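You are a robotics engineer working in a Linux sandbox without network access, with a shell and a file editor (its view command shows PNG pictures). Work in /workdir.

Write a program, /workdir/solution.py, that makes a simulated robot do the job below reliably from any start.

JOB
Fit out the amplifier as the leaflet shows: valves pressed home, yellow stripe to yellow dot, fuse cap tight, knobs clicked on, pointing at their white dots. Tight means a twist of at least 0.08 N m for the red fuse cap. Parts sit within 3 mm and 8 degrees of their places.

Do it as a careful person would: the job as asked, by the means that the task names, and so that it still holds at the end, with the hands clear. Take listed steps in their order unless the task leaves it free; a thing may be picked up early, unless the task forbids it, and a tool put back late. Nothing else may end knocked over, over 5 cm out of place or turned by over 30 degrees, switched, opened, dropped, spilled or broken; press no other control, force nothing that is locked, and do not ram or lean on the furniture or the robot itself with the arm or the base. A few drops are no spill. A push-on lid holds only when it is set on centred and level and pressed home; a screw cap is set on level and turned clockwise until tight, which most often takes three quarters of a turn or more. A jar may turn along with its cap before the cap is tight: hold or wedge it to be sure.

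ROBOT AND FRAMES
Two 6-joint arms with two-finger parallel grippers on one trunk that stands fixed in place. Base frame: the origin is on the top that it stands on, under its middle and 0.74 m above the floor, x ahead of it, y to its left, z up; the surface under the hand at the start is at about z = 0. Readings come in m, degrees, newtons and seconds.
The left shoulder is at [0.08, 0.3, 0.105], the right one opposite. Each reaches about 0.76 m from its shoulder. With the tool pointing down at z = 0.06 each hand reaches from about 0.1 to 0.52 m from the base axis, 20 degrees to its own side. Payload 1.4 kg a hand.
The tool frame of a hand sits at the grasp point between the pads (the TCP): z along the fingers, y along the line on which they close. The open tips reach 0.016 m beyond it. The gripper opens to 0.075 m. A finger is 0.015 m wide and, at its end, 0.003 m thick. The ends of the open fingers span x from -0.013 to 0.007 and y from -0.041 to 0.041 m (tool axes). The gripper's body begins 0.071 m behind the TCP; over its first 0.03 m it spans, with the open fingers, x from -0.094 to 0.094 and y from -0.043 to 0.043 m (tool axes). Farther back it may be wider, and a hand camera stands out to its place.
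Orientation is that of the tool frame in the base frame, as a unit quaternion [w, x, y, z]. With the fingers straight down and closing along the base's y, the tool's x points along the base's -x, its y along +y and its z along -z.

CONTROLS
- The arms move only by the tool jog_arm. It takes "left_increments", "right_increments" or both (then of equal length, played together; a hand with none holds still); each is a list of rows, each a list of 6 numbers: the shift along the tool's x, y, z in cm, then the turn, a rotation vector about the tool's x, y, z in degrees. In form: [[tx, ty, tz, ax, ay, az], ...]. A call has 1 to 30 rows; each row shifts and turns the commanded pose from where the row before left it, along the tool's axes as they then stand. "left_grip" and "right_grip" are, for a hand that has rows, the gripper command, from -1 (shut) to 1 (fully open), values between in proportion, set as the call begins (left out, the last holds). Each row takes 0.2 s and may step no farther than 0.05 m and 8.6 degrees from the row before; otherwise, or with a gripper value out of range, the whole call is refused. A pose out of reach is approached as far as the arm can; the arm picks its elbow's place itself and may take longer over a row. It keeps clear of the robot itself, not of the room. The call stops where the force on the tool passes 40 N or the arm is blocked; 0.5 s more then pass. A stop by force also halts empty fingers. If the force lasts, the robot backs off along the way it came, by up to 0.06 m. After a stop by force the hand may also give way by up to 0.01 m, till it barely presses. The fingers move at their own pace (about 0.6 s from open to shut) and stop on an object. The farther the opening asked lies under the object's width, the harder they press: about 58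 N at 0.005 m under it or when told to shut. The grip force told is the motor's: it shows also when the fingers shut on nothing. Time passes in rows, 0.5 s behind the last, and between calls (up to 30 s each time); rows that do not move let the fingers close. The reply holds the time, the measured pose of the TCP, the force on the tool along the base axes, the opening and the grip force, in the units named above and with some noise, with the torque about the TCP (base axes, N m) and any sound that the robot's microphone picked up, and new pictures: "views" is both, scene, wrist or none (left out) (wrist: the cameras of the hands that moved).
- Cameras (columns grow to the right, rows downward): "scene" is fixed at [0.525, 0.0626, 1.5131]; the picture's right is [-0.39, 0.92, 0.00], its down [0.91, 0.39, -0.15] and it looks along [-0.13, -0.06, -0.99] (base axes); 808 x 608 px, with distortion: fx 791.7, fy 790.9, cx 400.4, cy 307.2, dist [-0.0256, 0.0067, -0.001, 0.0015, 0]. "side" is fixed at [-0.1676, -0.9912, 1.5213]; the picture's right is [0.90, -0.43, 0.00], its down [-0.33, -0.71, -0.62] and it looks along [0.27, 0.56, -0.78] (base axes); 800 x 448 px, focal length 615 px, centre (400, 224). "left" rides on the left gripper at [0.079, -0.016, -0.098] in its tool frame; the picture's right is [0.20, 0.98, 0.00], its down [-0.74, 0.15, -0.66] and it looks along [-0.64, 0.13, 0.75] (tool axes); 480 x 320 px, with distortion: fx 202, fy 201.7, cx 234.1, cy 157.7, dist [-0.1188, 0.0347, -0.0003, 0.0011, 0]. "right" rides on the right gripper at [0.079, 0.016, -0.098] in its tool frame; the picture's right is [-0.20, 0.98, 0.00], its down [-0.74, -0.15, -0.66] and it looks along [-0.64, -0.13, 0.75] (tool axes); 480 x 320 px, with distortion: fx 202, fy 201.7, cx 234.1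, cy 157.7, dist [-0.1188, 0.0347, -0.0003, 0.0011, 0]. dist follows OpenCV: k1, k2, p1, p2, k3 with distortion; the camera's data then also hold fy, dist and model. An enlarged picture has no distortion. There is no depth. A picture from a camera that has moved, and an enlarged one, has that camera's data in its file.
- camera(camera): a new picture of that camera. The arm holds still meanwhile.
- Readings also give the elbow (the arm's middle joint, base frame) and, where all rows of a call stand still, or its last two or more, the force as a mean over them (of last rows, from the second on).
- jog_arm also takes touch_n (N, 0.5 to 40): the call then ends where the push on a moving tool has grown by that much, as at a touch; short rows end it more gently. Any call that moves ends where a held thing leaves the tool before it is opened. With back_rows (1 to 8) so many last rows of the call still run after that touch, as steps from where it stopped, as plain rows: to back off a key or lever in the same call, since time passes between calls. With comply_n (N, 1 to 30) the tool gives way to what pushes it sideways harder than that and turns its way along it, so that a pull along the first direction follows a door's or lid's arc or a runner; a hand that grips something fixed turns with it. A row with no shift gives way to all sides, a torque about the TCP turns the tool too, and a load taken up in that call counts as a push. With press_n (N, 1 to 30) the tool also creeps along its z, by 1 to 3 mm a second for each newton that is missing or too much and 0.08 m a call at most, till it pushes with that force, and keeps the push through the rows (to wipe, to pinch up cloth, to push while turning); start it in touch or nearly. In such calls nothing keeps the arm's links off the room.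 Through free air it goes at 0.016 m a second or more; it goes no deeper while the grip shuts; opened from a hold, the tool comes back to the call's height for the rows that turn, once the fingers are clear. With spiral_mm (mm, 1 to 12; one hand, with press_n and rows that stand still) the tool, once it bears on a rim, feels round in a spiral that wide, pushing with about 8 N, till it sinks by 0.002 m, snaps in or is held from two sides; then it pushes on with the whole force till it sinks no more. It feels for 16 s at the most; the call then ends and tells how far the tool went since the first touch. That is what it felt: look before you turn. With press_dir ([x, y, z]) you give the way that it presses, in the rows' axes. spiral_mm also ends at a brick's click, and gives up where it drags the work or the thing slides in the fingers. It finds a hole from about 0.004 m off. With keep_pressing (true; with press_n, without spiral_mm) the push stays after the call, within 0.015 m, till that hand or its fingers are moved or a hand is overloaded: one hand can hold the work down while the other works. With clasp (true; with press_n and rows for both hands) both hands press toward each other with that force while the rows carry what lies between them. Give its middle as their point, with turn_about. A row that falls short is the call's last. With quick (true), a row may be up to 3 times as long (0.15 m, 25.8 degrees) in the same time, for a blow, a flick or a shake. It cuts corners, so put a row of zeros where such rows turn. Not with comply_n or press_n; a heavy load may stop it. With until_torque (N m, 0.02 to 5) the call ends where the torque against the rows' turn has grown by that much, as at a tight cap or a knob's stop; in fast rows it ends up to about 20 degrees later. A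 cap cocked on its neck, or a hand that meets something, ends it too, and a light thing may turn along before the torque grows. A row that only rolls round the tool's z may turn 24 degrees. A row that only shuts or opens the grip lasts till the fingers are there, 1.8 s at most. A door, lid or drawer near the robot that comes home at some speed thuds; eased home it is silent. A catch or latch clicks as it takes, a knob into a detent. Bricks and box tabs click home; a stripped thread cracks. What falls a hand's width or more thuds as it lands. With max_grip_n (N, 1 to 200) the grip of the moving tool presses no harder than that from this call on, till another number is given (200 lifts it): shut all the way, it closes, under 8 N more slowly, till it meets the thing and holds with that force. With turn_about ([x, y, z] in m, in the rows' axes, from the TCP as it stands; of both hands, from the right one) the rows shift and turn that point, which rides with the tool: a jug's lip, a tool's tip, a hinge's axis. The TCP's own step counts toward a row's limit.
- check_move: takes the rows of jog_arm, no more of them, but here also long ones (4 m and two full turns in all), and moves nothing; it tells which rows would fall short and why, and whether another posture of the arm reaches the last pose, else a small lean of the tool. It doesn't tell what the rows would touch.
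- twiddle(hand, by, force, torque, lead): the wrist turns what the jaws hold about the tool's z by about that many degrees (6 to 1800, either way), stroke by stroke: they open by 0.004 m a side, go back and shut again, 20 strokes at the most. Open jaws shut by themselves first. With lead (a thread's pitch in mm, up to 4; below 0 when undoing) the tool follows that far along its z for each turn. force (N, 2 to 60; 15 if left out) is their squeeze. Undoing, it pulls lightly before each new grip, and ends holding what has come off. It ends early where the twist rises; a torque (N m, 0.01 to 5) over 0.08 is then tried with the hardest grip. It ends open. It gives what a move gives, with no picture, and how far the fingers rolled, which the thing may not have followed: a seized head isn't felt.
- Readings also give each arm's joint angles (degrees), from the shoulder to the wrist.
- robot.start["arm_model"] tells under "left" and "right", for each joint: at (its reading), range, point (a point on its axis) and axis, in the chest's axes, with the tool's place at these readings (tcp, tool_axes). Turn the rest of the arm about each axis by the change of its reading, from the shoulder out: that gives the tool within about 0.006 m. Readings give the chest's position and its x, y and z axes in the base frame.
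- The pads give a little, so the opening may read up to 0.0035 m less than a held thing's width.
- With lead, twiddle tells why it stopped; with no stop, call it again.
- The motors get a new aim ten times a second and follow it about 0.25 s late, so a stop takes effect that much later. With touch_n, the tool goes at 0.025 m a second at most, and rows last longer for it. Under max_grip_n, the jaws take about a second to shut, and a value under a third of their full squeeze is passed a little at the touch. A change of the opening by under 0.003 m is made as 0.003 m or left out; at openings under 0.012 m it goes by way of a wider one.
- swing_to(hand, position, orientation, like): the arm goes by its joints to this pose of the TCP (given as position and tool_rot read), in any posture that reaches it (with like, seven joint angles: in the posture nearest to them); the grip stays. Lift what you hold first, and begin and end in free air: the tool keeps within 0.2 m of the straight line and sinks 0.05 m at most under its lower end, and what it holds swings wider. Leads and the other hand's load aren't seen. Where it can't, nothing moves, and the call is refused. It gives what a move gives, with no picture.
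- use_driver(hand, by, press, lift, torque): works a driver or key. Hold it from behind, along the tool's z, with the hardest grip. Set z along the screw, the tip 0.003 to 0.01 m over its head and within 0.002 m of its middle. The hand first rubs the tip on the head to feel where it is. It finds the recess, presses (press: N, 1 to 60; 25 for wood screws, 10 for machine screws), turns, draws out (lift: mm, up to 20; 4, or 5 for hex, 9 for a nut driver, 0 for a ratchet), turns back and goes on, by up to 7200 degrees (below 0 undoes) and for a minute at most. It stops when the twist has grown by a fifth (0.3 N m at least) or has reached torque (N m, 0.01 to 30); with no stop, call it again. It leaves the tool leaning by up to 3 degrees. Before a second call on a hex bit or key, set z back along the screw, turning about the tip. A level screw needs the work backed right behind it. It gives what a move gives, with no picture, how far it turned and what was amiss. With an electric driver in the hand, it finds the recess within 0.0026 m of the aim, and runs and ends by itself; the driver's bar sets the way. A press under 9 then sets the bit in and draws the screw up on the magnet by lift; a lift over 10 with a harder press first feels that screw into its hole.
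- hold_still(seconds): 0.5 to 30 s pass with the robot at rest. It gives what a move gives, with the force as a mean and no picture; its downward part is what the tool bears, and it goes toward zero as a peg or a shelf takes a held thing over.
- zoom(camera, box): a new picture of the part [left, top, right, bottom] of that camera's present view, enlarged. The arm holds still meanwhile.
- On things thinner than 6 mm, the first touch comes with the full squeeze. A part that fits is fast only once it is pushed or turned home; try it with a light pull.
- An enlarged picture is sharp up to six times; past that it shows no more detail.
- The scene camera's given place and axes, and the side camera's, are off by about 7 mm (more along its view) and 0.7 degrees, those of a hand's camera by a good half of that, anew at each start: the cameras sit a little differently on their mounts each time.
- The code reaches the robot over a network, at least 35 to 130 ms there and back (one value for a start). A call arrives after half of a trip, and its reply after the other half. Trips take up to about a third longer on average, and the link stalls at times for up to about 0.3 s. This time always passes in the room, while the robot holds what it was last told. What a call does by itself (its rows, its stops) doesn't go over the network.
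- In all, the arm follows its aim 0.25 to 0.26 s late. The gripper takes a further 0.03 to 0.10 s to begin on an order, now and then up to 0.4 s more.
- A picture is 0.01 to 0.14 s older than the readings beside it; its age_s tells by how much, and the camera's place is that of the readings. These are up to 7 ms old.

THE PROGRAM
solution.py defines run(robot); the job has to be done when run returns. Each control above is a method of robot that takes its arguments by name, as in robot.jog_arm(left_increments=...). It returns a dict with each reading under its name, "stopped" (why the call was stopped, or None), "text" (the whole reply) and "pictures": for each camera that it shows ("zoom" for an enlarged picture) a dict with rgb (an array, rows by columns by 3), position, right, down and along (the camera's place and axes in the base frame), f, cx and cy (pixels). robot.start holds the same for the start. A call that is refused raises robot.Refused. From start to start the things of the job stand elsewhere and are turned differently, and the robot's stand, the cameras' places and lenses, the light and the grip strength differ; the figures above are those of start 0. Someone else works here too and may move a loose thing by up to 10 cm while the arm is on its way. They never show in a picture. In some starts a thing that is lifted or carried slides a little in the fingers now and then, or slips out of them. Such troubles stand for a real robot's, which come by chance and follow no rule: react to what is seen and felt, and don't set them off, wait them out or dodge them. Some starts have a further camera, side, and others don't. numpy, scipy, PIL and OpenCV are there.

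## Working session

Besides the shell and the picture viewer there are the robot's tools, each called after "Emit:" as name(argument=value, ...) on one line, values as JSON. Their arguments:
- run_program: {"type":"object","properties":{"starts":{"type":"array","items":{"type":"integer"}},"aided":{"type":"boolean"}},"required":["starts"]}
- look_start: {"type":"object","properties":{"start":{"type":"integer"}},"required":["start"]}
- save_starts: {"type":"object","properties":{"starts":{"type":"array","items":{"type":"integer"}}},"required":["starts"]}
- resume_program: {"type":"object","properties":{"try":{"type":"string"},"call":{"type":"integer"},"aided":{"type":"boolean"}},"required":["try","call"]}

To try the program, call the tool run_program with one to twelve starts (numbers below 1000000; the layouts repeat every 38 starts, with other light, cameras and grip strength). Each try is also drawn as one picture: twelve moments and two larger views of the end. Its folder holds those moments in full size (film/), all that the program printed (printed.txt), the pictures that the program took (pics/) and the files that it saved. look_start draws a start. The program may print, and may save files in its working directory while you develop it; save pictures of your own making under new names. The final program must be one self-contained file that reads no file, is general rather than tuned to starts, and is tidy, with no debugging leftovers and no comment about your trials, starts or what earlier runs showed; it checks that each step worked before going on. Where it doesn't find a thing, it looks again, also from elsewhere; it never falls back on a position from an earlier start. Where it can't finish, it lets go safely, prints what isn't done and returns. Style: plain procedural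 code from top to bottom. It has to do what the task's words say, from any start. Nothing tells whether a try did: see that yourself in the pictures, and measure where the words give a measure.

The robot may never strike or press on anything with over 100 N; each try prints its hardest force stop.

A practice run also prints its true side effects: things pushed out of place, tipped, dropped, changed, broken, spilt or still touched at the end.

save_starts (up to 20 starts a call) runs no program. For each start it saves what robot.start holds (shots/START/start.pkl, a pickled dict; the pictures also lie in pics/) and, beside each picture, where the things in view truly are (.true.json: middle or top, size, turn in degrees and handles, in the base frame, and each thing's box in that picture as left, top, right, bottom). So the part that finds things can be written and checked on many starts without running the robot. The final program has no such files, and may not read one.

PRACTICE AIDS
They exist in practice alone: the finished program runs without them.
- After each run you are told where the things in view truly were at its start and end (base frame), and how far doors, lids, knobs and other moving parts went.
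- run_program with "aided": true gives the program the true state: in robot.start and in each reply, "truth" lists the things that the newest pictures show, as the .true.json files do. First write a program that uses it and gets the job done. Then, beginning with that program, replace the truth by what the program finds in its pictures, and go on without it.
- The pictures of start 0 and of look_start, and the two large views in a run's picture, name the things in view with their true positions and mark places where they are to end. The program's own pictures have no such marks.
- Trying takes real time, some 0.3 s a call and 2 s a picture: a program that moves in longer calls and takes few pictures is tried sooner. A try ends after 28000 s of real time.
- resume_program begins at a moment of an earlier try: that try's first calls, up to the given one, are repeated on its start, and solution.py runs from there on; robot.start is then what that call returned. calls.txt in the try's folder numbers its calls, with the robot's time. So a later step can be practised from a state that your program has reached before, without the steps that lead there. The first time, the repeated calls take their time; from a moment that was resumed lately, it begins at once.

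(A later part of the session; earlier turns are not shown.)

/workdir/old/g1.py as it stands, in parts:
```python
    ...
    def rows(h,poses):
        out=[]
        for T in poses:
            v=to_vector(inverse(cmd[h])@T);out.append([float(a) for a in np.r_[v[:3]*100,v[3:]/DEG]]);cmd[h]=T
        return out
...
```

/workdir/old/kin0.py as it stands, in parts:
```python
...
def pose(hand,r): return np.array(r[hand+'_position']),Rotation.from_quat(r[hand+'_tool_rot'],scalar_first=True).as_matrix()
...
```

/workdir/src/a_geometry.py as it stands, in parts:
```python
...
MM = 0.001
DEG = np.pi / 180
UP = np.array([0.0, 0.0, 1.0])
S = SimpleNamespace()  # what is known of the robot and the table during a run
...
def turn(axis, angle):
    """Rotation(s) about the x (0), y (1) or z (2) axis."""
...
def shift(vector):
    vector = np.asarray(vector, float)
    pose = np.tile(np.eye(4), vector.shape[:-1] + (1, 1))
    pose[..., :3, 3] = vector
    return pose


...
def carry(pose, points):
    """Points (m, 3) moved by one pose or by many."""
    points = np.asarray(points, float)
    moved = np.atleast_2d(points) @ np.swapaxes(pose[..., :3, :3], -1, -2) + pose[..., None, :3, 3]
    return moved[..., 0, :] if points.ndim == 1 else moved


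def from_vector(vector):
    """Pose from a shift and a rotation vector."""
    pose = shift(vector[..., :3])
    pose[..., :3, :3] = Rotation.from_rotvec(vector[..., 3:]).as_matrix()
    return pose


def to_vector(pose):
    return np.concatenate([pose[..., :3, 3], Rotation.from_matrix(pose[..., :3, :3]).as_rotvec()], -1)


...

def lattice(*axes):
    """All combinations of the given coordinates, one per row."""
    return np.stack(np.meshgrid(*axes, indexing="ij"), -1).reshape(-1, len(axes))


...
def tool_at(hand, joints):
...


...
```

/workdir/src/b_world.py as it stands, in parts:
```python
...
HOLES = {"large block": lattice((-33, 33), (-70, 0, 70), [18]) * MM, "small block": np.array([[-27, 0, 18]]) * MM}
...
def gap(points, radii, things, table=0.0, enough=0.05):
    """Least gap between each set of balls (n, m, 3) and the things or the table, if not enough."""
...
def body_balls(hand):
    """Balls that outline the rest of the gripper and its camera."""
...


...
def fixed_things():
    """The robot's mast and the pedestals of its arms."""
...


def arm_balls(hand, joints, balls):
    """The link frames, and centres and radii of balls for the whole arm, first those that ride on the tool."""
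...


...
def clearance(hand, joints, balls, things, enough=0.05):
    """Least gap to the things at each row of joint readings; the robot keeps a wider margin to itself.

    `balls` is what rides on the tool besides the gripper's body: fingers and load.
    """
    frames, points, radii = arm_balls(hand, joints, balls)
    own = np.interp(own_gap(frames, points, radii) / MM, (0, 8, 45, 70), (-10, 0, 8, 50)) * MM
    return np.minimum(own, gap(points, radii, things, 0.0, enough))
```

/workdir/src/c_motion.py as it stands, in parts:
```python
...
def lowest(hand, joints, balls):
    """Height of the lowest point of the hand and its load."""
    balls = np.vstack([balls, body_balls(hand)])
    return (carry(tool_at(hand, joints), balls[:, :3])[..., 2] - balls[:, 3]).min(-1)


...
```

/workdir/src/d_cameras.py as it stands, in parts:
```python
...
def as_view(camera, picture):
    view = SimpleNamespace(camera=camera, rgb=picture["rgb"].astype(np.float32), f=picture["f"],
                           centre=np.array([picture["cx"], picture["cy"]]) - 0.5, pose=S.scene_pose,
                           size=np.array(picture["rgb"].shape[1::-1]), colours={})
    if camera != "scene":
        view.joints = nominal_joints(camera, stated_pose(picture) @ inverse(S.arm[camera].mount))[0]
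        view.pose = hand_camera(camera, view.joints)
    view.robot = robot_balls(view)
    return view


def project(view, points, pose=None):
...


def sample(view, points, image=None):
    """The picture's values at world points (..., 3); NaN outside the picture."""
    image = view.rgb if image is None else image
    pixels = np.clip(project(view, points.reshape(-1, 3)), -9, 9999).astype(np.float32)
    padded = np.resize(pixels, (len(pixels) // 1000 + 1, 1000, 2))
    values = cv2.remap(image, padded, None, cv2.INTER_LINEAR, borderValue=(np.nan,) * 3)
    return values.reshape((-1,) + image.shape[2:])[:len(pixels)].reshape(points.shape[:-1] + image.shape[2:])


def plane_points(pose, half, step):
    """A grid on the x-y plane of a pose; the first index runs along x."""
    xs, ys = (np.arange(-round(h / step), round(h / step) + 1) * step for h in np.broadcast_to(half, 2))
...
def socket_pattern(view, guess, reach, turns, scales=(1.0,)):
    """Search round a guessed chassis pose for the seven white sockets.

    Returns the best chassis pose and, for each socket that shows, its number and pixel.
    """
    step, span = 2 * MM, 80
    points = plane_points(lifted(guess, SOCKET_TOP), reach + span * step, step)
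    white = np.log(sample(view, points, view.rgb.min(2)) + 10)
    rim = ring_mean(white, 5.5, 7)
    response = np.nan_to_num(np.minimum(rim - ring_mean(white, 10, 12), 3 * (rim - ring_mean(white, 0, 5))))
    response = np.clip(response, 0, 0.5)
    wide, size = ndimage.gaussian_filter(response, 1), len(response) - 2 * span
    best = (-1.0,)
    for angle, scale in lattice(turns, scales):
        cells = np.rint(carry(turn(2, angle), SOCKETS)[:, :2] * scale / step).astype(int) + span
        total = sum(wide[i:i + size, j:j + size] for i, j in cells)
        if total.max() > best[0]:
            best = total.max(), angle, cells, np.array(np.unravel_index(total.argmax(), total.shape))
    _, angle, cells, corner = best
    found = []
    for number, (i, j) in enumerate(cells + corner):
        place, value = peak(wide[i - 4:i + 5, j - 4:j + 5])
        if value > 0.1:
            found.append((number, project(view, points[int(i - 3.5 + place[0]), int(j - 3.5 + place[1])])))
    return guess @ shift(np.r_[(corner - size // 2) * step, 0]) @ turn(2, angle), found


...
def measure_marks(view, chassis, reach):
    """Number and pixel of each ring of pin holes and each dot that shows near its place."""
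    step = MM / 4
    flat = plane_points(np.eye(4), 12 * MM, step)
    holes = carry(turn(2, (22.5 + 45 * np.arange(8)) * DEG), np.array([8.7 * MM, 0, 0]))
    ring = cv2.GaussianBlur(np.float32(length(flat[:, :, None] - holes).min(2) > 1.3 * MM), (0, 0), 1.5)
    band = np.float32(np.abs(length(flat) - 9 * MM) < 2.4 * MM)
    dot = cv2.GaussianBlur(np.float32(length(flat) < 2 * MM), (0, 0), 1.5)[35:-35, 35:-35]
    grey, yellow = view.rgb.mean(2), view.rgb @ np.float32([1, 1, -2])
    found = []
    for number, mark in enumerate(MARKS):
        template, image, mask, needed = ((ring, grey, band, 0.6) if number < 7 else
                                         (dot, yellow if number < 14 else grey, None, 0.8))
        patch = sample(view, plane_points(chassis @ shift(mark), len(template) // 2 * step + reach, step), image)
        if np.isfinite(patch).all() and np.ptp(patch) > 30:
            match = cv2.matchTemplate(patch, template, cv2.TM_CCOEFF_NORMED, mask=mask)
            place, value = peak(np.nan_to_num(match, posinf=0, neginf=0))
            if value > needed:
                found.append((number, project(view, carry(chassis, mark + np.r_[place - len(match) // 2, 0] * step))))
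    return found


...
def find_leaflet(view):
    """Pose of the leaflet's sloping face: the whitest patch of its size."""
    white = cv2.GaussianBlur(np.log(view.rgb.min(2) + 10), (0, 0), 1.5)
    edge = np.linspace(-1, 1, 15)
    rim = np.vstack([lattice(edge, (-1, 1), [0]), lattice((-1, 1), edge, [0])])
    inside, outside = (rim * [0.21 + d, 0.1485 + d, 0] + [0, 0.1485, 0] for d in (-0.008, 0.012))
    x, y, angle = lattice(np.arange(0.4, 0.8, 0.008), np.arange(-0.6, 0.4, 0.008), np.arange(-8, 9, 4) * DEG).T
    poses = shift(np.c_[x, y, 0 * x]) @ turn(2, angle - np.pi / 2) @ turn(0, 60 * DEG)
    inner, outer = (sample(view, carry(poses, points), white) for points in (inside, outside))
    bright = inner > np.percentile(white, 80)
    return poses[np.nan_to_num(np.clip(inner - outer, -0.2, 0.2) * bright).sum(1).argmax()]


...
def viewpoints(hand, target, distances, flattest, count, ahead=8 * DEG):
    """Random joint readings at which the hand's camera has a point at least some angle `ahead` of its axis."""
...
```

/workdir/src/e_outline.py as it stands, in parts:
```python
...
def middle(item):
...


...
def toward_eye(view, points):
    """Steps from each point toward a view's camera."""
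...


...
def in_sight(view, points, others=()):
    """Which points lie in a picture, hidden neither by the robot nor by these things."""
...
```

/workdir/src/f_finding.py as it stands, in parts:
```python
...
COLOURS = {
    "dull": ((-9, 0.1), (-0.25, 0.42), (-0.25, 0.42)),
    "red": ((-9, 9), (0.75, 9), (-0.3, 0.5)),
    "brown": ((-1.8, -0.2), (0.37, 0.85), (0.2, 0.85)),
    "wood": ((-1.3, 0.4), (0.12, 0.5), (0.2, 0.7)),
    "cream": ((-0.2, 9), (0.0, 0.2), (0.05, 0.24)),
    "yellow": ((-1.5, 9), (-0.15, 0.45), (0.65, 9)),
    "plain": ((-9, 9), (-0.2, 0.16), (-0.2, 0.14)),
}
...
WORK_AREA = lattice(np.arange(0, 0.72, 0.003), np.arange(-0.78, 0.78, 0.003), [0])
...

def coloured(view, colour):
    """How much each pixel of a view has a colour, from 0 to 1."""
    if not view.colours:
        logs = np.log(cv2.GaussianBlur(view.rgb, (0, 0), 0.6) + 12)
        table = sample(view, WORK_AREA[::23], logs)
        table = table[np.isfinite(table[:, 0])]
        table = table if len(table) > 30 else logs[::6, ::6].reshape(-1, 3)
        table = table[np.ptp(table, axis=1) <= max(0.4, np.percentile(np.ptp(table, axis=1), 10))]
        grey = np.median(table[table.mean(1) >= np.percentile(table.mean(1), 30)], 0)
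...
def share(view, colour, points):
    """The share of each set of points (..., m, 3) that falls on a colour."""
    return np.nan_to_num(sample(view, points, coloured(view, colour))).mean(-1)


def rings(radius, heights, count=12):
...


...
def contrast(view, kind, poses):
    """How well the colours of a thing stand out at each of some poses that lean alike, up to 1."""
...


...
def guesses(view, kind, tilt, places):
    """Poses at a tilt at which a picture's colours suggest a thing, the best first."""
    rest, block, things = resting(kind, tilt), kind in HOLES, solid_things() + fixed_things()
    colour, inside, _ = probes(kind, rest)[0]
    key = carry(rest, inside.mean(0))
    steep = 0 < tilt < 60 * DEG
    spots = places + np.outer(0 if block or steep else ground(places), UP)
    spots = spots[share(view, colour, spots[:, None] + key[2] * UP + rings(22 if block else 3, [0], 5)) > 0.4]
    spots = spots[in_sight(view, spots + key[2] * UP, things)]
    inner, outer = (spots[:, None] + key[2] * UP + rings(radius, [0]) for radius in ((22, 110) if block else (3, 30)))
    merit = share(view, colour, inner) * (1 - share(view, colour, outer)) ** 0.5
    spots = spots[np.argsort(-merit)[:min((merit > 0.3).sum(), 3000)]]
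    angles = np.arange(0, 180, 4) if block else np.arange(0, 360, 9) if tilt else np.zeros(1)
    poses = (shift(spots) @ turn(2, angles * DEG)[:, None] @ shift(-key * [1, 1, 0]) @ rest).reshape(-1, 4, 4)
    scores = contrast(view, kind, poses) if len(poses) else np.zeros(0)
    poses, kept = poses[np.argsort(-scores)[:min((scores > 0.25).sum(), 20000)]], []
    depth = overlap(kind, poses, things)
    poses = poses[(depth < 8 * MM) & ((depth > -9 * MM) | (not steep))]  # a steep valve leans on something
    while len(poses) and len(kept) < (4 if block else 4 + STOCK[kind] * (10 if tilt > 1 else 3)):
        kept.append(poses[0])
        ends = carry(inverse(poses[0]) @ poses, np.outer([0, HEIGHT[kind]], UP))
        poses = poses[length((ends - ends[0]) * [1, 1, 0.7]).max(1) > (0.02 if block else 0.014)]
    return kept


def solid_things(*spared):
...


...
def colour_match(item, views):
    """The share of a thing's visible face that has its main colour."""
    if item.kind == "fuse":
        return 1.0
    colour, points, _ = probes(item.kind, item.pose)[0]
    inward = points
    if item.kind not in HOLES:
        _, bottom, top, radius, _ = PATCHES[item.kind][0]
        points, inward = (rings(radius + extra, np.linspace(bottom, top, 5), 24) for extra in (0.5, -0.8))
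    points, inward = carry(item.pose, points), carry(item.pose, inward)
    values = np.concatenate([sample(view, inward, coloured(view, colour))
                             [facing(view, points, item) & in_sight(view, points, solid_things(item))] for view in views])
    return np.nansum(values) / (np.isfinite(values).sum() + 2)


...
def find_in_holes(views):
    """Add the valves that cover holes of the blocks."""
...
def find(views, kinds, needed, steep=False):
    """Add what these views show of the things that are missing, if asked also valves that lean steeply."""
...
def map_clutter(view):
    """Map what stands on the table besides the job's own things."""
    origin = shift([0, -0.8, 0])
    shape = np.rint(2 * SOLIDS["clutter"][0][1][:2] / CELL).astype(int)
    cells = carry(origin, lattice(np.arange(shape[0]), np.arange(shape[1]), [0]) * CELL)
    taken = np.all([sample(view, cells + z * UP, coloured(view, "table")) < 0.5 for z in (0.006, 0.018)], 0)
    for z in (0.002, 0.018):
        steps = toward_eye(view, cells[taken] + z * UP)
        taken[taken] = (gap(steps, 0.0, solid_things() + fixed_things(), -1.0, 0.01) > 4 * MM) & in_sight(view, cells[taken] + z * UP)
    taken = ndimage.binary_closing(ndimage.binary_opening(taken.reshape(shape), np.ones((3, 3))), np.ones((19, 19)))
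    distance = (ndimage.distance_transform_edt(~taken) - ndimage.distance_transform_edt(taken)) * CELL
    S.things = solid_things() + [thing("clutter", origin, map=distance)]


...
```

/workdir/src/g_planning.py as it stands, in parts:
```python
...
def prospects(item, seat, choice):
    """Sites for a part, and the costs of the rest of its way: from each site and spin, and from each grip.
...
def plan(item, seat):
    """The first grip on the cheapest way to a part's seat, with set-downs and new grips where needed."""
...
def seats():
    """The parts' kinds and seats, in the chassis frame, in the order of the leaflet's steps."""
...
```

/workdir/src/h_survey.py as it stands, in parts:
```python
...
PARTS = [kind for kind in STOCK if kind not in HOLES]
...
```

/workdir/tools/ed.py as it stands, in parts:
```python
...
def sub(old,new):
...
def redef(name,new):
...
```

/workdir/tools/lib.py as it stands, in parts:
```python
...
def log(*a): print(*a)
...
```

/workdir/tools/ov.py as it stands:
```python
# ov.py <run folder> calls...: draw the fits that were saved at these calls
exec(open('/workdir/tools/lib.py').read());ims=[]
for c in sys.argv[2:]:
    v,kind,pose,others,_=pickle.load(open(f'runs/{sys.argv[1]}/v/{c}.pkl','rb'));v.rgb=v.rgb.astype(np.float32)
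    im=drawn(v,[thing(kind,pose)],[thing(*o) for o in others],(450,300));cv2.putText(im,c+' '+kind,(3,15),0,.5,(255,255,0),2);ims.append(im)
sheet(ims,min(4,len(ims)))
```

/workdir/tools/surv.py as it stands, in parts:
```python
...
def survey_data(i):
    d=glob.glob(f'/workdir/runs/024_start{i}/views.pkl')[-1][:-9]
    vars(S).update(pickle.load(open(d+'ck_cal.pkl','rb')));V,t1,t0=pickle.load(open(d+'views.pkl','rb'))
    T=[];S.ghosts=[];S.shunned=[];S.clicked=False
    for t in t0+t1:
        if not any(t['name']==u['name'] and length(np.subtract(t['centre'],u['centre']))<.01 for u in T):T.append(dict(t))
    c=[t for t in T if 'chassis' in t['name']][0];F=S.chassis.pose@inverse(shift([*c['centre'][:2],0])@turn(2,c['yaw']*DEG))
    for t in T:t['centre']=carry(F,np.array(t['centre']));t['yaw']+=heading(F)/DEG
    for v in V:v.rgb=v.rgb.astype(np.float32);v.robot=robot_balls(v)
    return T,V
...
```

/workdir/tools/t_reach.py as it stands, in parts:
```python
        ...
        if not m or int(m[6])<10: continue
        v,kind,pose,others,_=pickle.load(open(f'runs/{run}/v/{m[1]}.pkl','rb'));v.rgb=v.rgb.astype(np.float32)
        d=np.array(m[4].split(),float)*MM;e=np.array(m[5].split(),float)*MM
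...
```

```bash
cd /workdir; export OMP_NUM_THREADS=1 OPENBLAS_NUM_THREADS=1
grep -n "\.rgb\|view.colours" src/*.py | cut -c1-170; python3 - <<'E'
exec(open('/workdir/tools/ed.py').read())
redef('sample','''
def sample(view, points, image=None):
    """The picture's values at world points (..., 3); NaN outside the picture."""
    image = view.rgb if image is None else image
    pixels = np.clip(project(view, points.reshape(-1, 3)), -9, 9999).astype(np.float32)
    padded = np.resize(pixels, (len(pixels) // 1000 + 1, 1000, 2))
    values = cv2.remap(image, padded, None, cv2.INTER_LINEAR).reshape((-1,) + image.shape[2:])[:len(pixels)]
    values = values.astype(np.float32)
    values[(pixels[:, 0] < 0) | (pixels[:, 1] < 0) | (pixels[:, 0] > view.size[0] - 1) | (pixels[:, 1] > view.size[1] - 1)] = np.nan
    return values.reshape(points.shape[:-1] + image.shape[2:])
''')
sub('rgb=picture["rgb"].astype(np.float32)','rgb=np.uint8(picture["rgb"])')
sub('white = np.log(sample(view, points, view.rgb.min(2)) + 10)','white = np.log(sample(view, points).min(2) + 10)')
sub('grey, yellow = view.rgb.mean(2), view.rgb @ np.float32([1, 1, -2])','grey, yellow = view.rgb.mean(2, np.float32), view.rgb @ np.float32([1, 1, -2])')
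sub('np.log(view.rgb.min(2) + 10), (0, 0), 1.5)','np.log(view.rgb.min(2) + np.float32(10)), (0, 0), 1.5)')
sub('''    inner, outer = (sample(view, carry(poses, points), white) for points in (inside, outside))
    bright = inner > np.percentile(white, 80)
    return poses[np.nan_to_num(np.clip(inner - outer, -0.2, 0.2) * bright).sum(1).argmax()]
''','''    bright = np.percentile(white, 80)

    def merit(some):
        inner, outer = (sample(view, carry(some, points), white) for points in (inside, outside))
        return np.nan_to_num(np.clip(inner - outer, -0.2, 0.2) * (inner > bright)).sum(1)

    return poses[in_batches(merit, poses).argmax()]
''')
sub('''def lattice(*axes):''','''def in_batches(function, rows, size=1000):
    """A function of many rows, worked out a batch at a time to save memory."""
    return np.concatenate([function(rows[first:first + size]) for first in range(0, max(len(rows), 1), size)])


def lattice(*axes):''')
redef('coloured','''
def table_grey(view, logs):
    """The table's colour in a picture of log colours: the commonest among the near greys."""
    table = sample(view, WORK_AREA[::23], logs)
    table = table[np.isfinite(table[:, 0])]
    table = table if len(table) > 30 else logs[::6, ::6].reshape(-1, 3)
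    table = table[np.ptp(table, axis=1) <= max(0.4, np.percentile(np.ptp(table, axis=1), 10))]
    grey = np.median(table[table.mean(1) >= np.percentile(table.mean(1), 30)], 0)
    for width in (0.1, 0.06, 0.04):
        off = table - grey
        grey += np.average(off, 0, np.exp(-(np.ptp(off, axis=1) / width) ** 2 - (off.mean(1) / 0.3) ** 2) + 1e-12)
    return grey


def colour_maps(view):
    """How much each pixel of a view has each colour, from 0 to 255."""
    logs = np.log(cv2.GaussianBlur(np.float32(view.rgb), (0, 0), 0.6) + 12)
    red, green, blue = cv2.split(logs - table_grey(view, logs))
    light = (red + green + blue) / 3
    maps = dict.fromkeys(COLOURS, 1.0)
    for colour, ranges in COLOURS.items():
        for tint, (low, high), soft in zip((light, red - green, green - blue), ranges, (0.3, 0.06, 0.05)):
            maps[colour] *= np.clip(np.minimum(tint - low, high - tint) / soft + 0.5, 0, 1)
    width = max(3 * MM * view.f / view.pose[2, 3] * -view.pose[2, 2], 1.2)
    grain = cv2.GaussianBlur(np.abs(light - cv2.GaussianBlur(light, (0, 0), width)), (0, 0), width)
    raised = cv2.morphologyEx(light, cv2.MORPH_TOPHAT, np.ones((int(6 * width) * 2 + 1,) * 2))
    dull, plain = maps.pop("dull"), maps.pop("plain")
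    maps.update(glassy=np.clip(grain / 0.1 - 0.2, 0, 1) * dull, black=np.clip(-light / 0.9 - 0.25, 0, 1) * dull,
                spot=np.clip((cv2.GaussianBlur(light, (0, 0), 3 * width) - light) / 0.15 - 0.3, 0, 1),
                table=plain * ((raised < 0.2) | (light < 0.1)))
    maps = {colour: np.uint8(255 * image) for colour, image in maps.items()}
    for base in ("black", "brown", "red"):  # closed over the stripe and over highlights
        maps[base] = cv2.morphologyEx(maps[base], cv2.MORPH_CLOSE, np.ones((int(width) * 2 + 3,) * 2))
    return maps


def coloured(view, colour, points):
    """How much a view has a colour at these points, from 0 to 1; NaN outside the picture."""
    view.colours = view.colours or colour_maps(view)
    return sample(view, points, view.colours[colour]) / 255
''')
sub('np.nan_to_num(sample(view, points, coloured(view, colour))).mean(-1)','np.nan_to_num(coloured(view, colour, points)).mean(-1)')
sub('sample(view, inward, coloured(view, colour))','coloured(view, colour, inward)')
sub('sample(view, cells + z * UP, coloured(view, "table")) < 0.5','coloured(view, "table", cells + z * UP) < 0.5')
sub('''    "yellow": ((-1.5, 9), (-0.15, 0.45), (0.65, 9)),
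''','')
sub('''    spots = spots[share(view, colour, spots[:, None] + key[2] * UP + rings(22 if block else 3, [0], 5)) > 0.4]
    spots = spots[in_sight(view, spots + key[2] * UP, things)]
''','''    probe = key[2] * UP + rings(22 if block else 3, [0], 5)
    spots = spots[in_batches(lambda some: share(view, colour, some[:, None] + probe), spots, 10000) > 0.4]
    spots = spots[in_batches(lambda some: in_sight(view, some, things), spots + key[2] * UP)]
''')
sub('''    poses = (shift(spots) @ turn(2, angles * DEG)[:, None] @ shift(-key * [1, 1, 0]) @ rest).reshape(-1, 4, 4)
    scores = contrast(view, kind, poses) if len(poses) else np.zeros(0)
''','''    turned = turn(2, angles * DEG) @ shift(-key * [1, 1, 0]) @ rest
    poses = (np.float32(shift(spots)) @ np.float32(turned[:, None])).reshape(-1, 4, 4)
    scores = in_batches(lambda some: contrast(view, kind, some), poses) if len(poses) else np.zeros(0)
''')
sub("        kept.append(poses[0])\n","        kept.append(shift(poses[0, :3, 3]) @ from_vector(to_vector(poses[0]) * [0, 0, 0, 1, 1, 1]))\n")
sub("        kept.append(shift(poses[0, :3, 3]) @ from_vector(to_vector(poses[0]) * [0, 0, 0, 1, 1, 1]))\n","        kept.append(from_vector(to_vector(poses[0])))\n")
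sub('''    for z in (0.002, 0.018):
        steps = toward_eye(view, cells[taken] + z * UP)
        taken[taken] = (gap(steps, 0.0, solid_things() + fixed_things(), -1.0, 0.01) > 4 * MM) & in_sight(view, cells[taken] + z * UP)
''','''    known = solid_things() + fixed_things()
    for z in (0.002, 0.018):
        taken[taken] = in_batches(lambda some: (gap(toward_eye(view, some), 0.0, known, -1.0, 0.01) > 4 * MM)
                                  & in_sight(view, some), cells[taken] + z * UP)
''')
sub('''    frames, points, radii = arm_balls(hand, joints, balls)
    own = np.interp''','''    if len(joints) > 500:
        return in_batches(lambda some: clearance(hand, some, balls, things, enough), joints, 500)
    frames, points, radii = arm_balls(hand, joints, balls)
    own = np.interp''')
sub('''    balls = np.vstack([balls, body_balls(hand)])
    return (carry(tool_at(hand, joints), balls[:, :3])[..., 2] - balls[:, 3]).min(-1)''','''    balls, tools = np.vstack([balls, body_balls(hand)]), tool_at(hand, joints)
    return (tools[..., 2, :3] @ balls[:, :3].T - balls[:, 3]).min(-1) + tools[..., 2, 3]''')
E
sed -i 's/for v in V:v.rgb=v.rgb.astype(np.float32);v.robot/for v in V:v.rgb=v.rgb.astype(np.uint8);v.colours={};v.robot/' tools/surv.py; sed -i 's/;v.rgb=v.rgb.astype(np.float32)//' tools/ov.py tools/t_reach.py
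cat > tools/t_mem.py <<'E'
import resource,tracemalloc
exec(open('/workdir/tools/lib.py').read());exec(open('/workdir/tools/surv.py').read())
def closer(views,item): return max(views[1:],key=lambda v:-np.abs(project(v,middle(item))/v.size-.5).max())
rss=lambda:resource.getrusage(0).ru_maxrss//1024
T,z=survey_data(int(sys.argv[1]));tracemalloc.start()
for a in S.arm.values(): a.aim=a.joints
def M(n,f):
    tracemalloc.reset_peak();t=time.time();r=f();print(n,[v>>20 for v in tracemalloc.get_traced_memory()],rss(),'%.1fs'%(time.time()-t));return r
M('pattern',lambda:socket_pattern(z[0], shift([0.4, 0, 0]), 0.4, np.arange(0, 360, 2) * DEG));M('leaf',lambda:find_leaflet(z[0]))
M('blocks',lambda:find(z,HOLES,.4));M('parts',lambda:find(z,PARTS,.5));M('holes',lambda:find_in_holes(z));M('steep',lambda:find(z,PARTS,.38,True));M('clutter',lambda:map_clutter(z[0]))
print(' '.join('%s%d'%(it.kind[:2],it.score*100) for it in S.things if hasattr(it,'score')))
M('viewpoints',lambda:viewpoints('left',np.array([.3,.2,0]),(.2,.3),1,30000))
it=[i for i in S.things if i.kind=='tall'][0];seat=S.chassis.pose@seats()[0][1]
M('plan',lambda:plan(it,seat));M('prosp',lambda:prospects(it,seat,2))
E
python3 tools/t_mem.py 41
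```

```text
src/d_cameras.py:75:    image = view.rgb if image is None else image
src/d_cameras.py:114:    white = np.log(sample(view, points, view.rgb.min(2)) + 10)
src/d_cameras.py:145:    grey, yellow = view.rgb.mean(2), view.rgb @ np.float32([1, 1, -2])
src/d_cameras.py:200:    white = cv2.GaussianBlur(np.log(view.rgb.min(2) + 10), (0, 0), 1.5)
src/f_finding.py:31:    if not view.colours:
src/f_finding.py:32:        logs = np.log(cv2.GaussianBlur(view.rgb, (0, 0), 0.6) + 12)
src/f_finding.py:43:        view.colours["tints"] = light, logs[..., 0] - logs[..., 1], logs[..., 1] - logs[..., 2]
src/f_finding.py:46:        view.colours["glassy"] = np.clip(grain / 0.1 - 0.2, 0, 1) * coloured(view, "dull")
src/f_finding.py:47:        view.colours["black"] = np.clip(-light / 0.9 - 0.25, 0, 1) * coloured(view, "dull")
src/f_finding.py:48:        view.colours["spot"] = np.clip((cv2.GaussianBlur(light, (0, 0), 3 * width) - light) / 0.15 - 0.3, 0, 1)
src/f_finding.py:50:        view.colours["table"] = coloured(view, "plain") * ((raised < 0.2) | (light < 0.1))
src/f_finding.py:52:            view.colours[base] = cv2.morphologyEx(coloured(view, base), cv2.MORPH_CLOSE, np.ones((int(width) * 2 + 3,) * 2))
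src/f_finding.py:53:    if colour not in view.colours:
src/f_finding.py:54:        ranges = zip(view.colours["tints"], COLOURS[colour], (0.3, 0.06, 0.05))
src/f_finding.py:55:        view.colours[colour] = np.prod([np.clip(np.minimum(tint - low, high - tint) / soft + 0.5, 0, 1)
src/f_finding.py:57:    return view.colours[colour]
pattern [0, 24] 141 0.2s
leaf [3, 14] 141 0.2s
blocks [18, 58] 181 3.1s
parts [37, 77] 204 23.6s
holes [37, 44] 204 0.5s
steep [37, 37] 204 0.0s
clutter [40, 68] 225 0.6s
sm79 la66 ca57 kn69 ca54 kn68 kn68 ca68 fu66 sh64 ta60 ta60 ta59 fa57 sh63 ta53
viewpoints [40, 85] 225 0.1s
plan [40, 54] 225 5.6s
prosp [40, 117] 287 18.9s
```

```bash
cd /workdir && wc -l src/*.py dev/*.py && ls runs 2>/dev/null | tail -20; ls
```

```text
   202 src/a_geometry.py
   180 src/b_world.py
   227 src/c_motion.py
   276 src/d_cameras.py
   203 src/e_outline.py
   326 src/f_finding.py
   193 src/g_planning.py
   130 src/h_survey.py
   350 src/i_handling.py
    46 src/y_setup.py
   104 src/z_run.py
     3 dev/_res.py
    13 dev/cal.py
    53 dev/cap1.py
    20 dev/close.py
     3 dev/full.py
    66 dev/harness.py
    22 dev/ins1.py
    17 dev/ins2.py
    15 dev/ins3.py
    58 dev/ins4.py
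    53 dev/ins5.py
    10 dev/prep.py
    35 dev/prims.py
    12 dev/surv2.py
    18 dev/track.py
    48 dev/x1.py
    42 dev/x2.py
    28 dev/x3.py
  2753 total
030_start39
031_start38
031_start39
032_start38
032_start43
033_start41
033_start44
034_start41
035_start50
035_start51
035_start52
035_start53
035_start54
035_start55
035_start56
035_start57
035_start58
035_start59
035_start60
035_start61
__pycache__
data
dev
old
pics
runs
shots
solution.py
src
start0
tools
view
```

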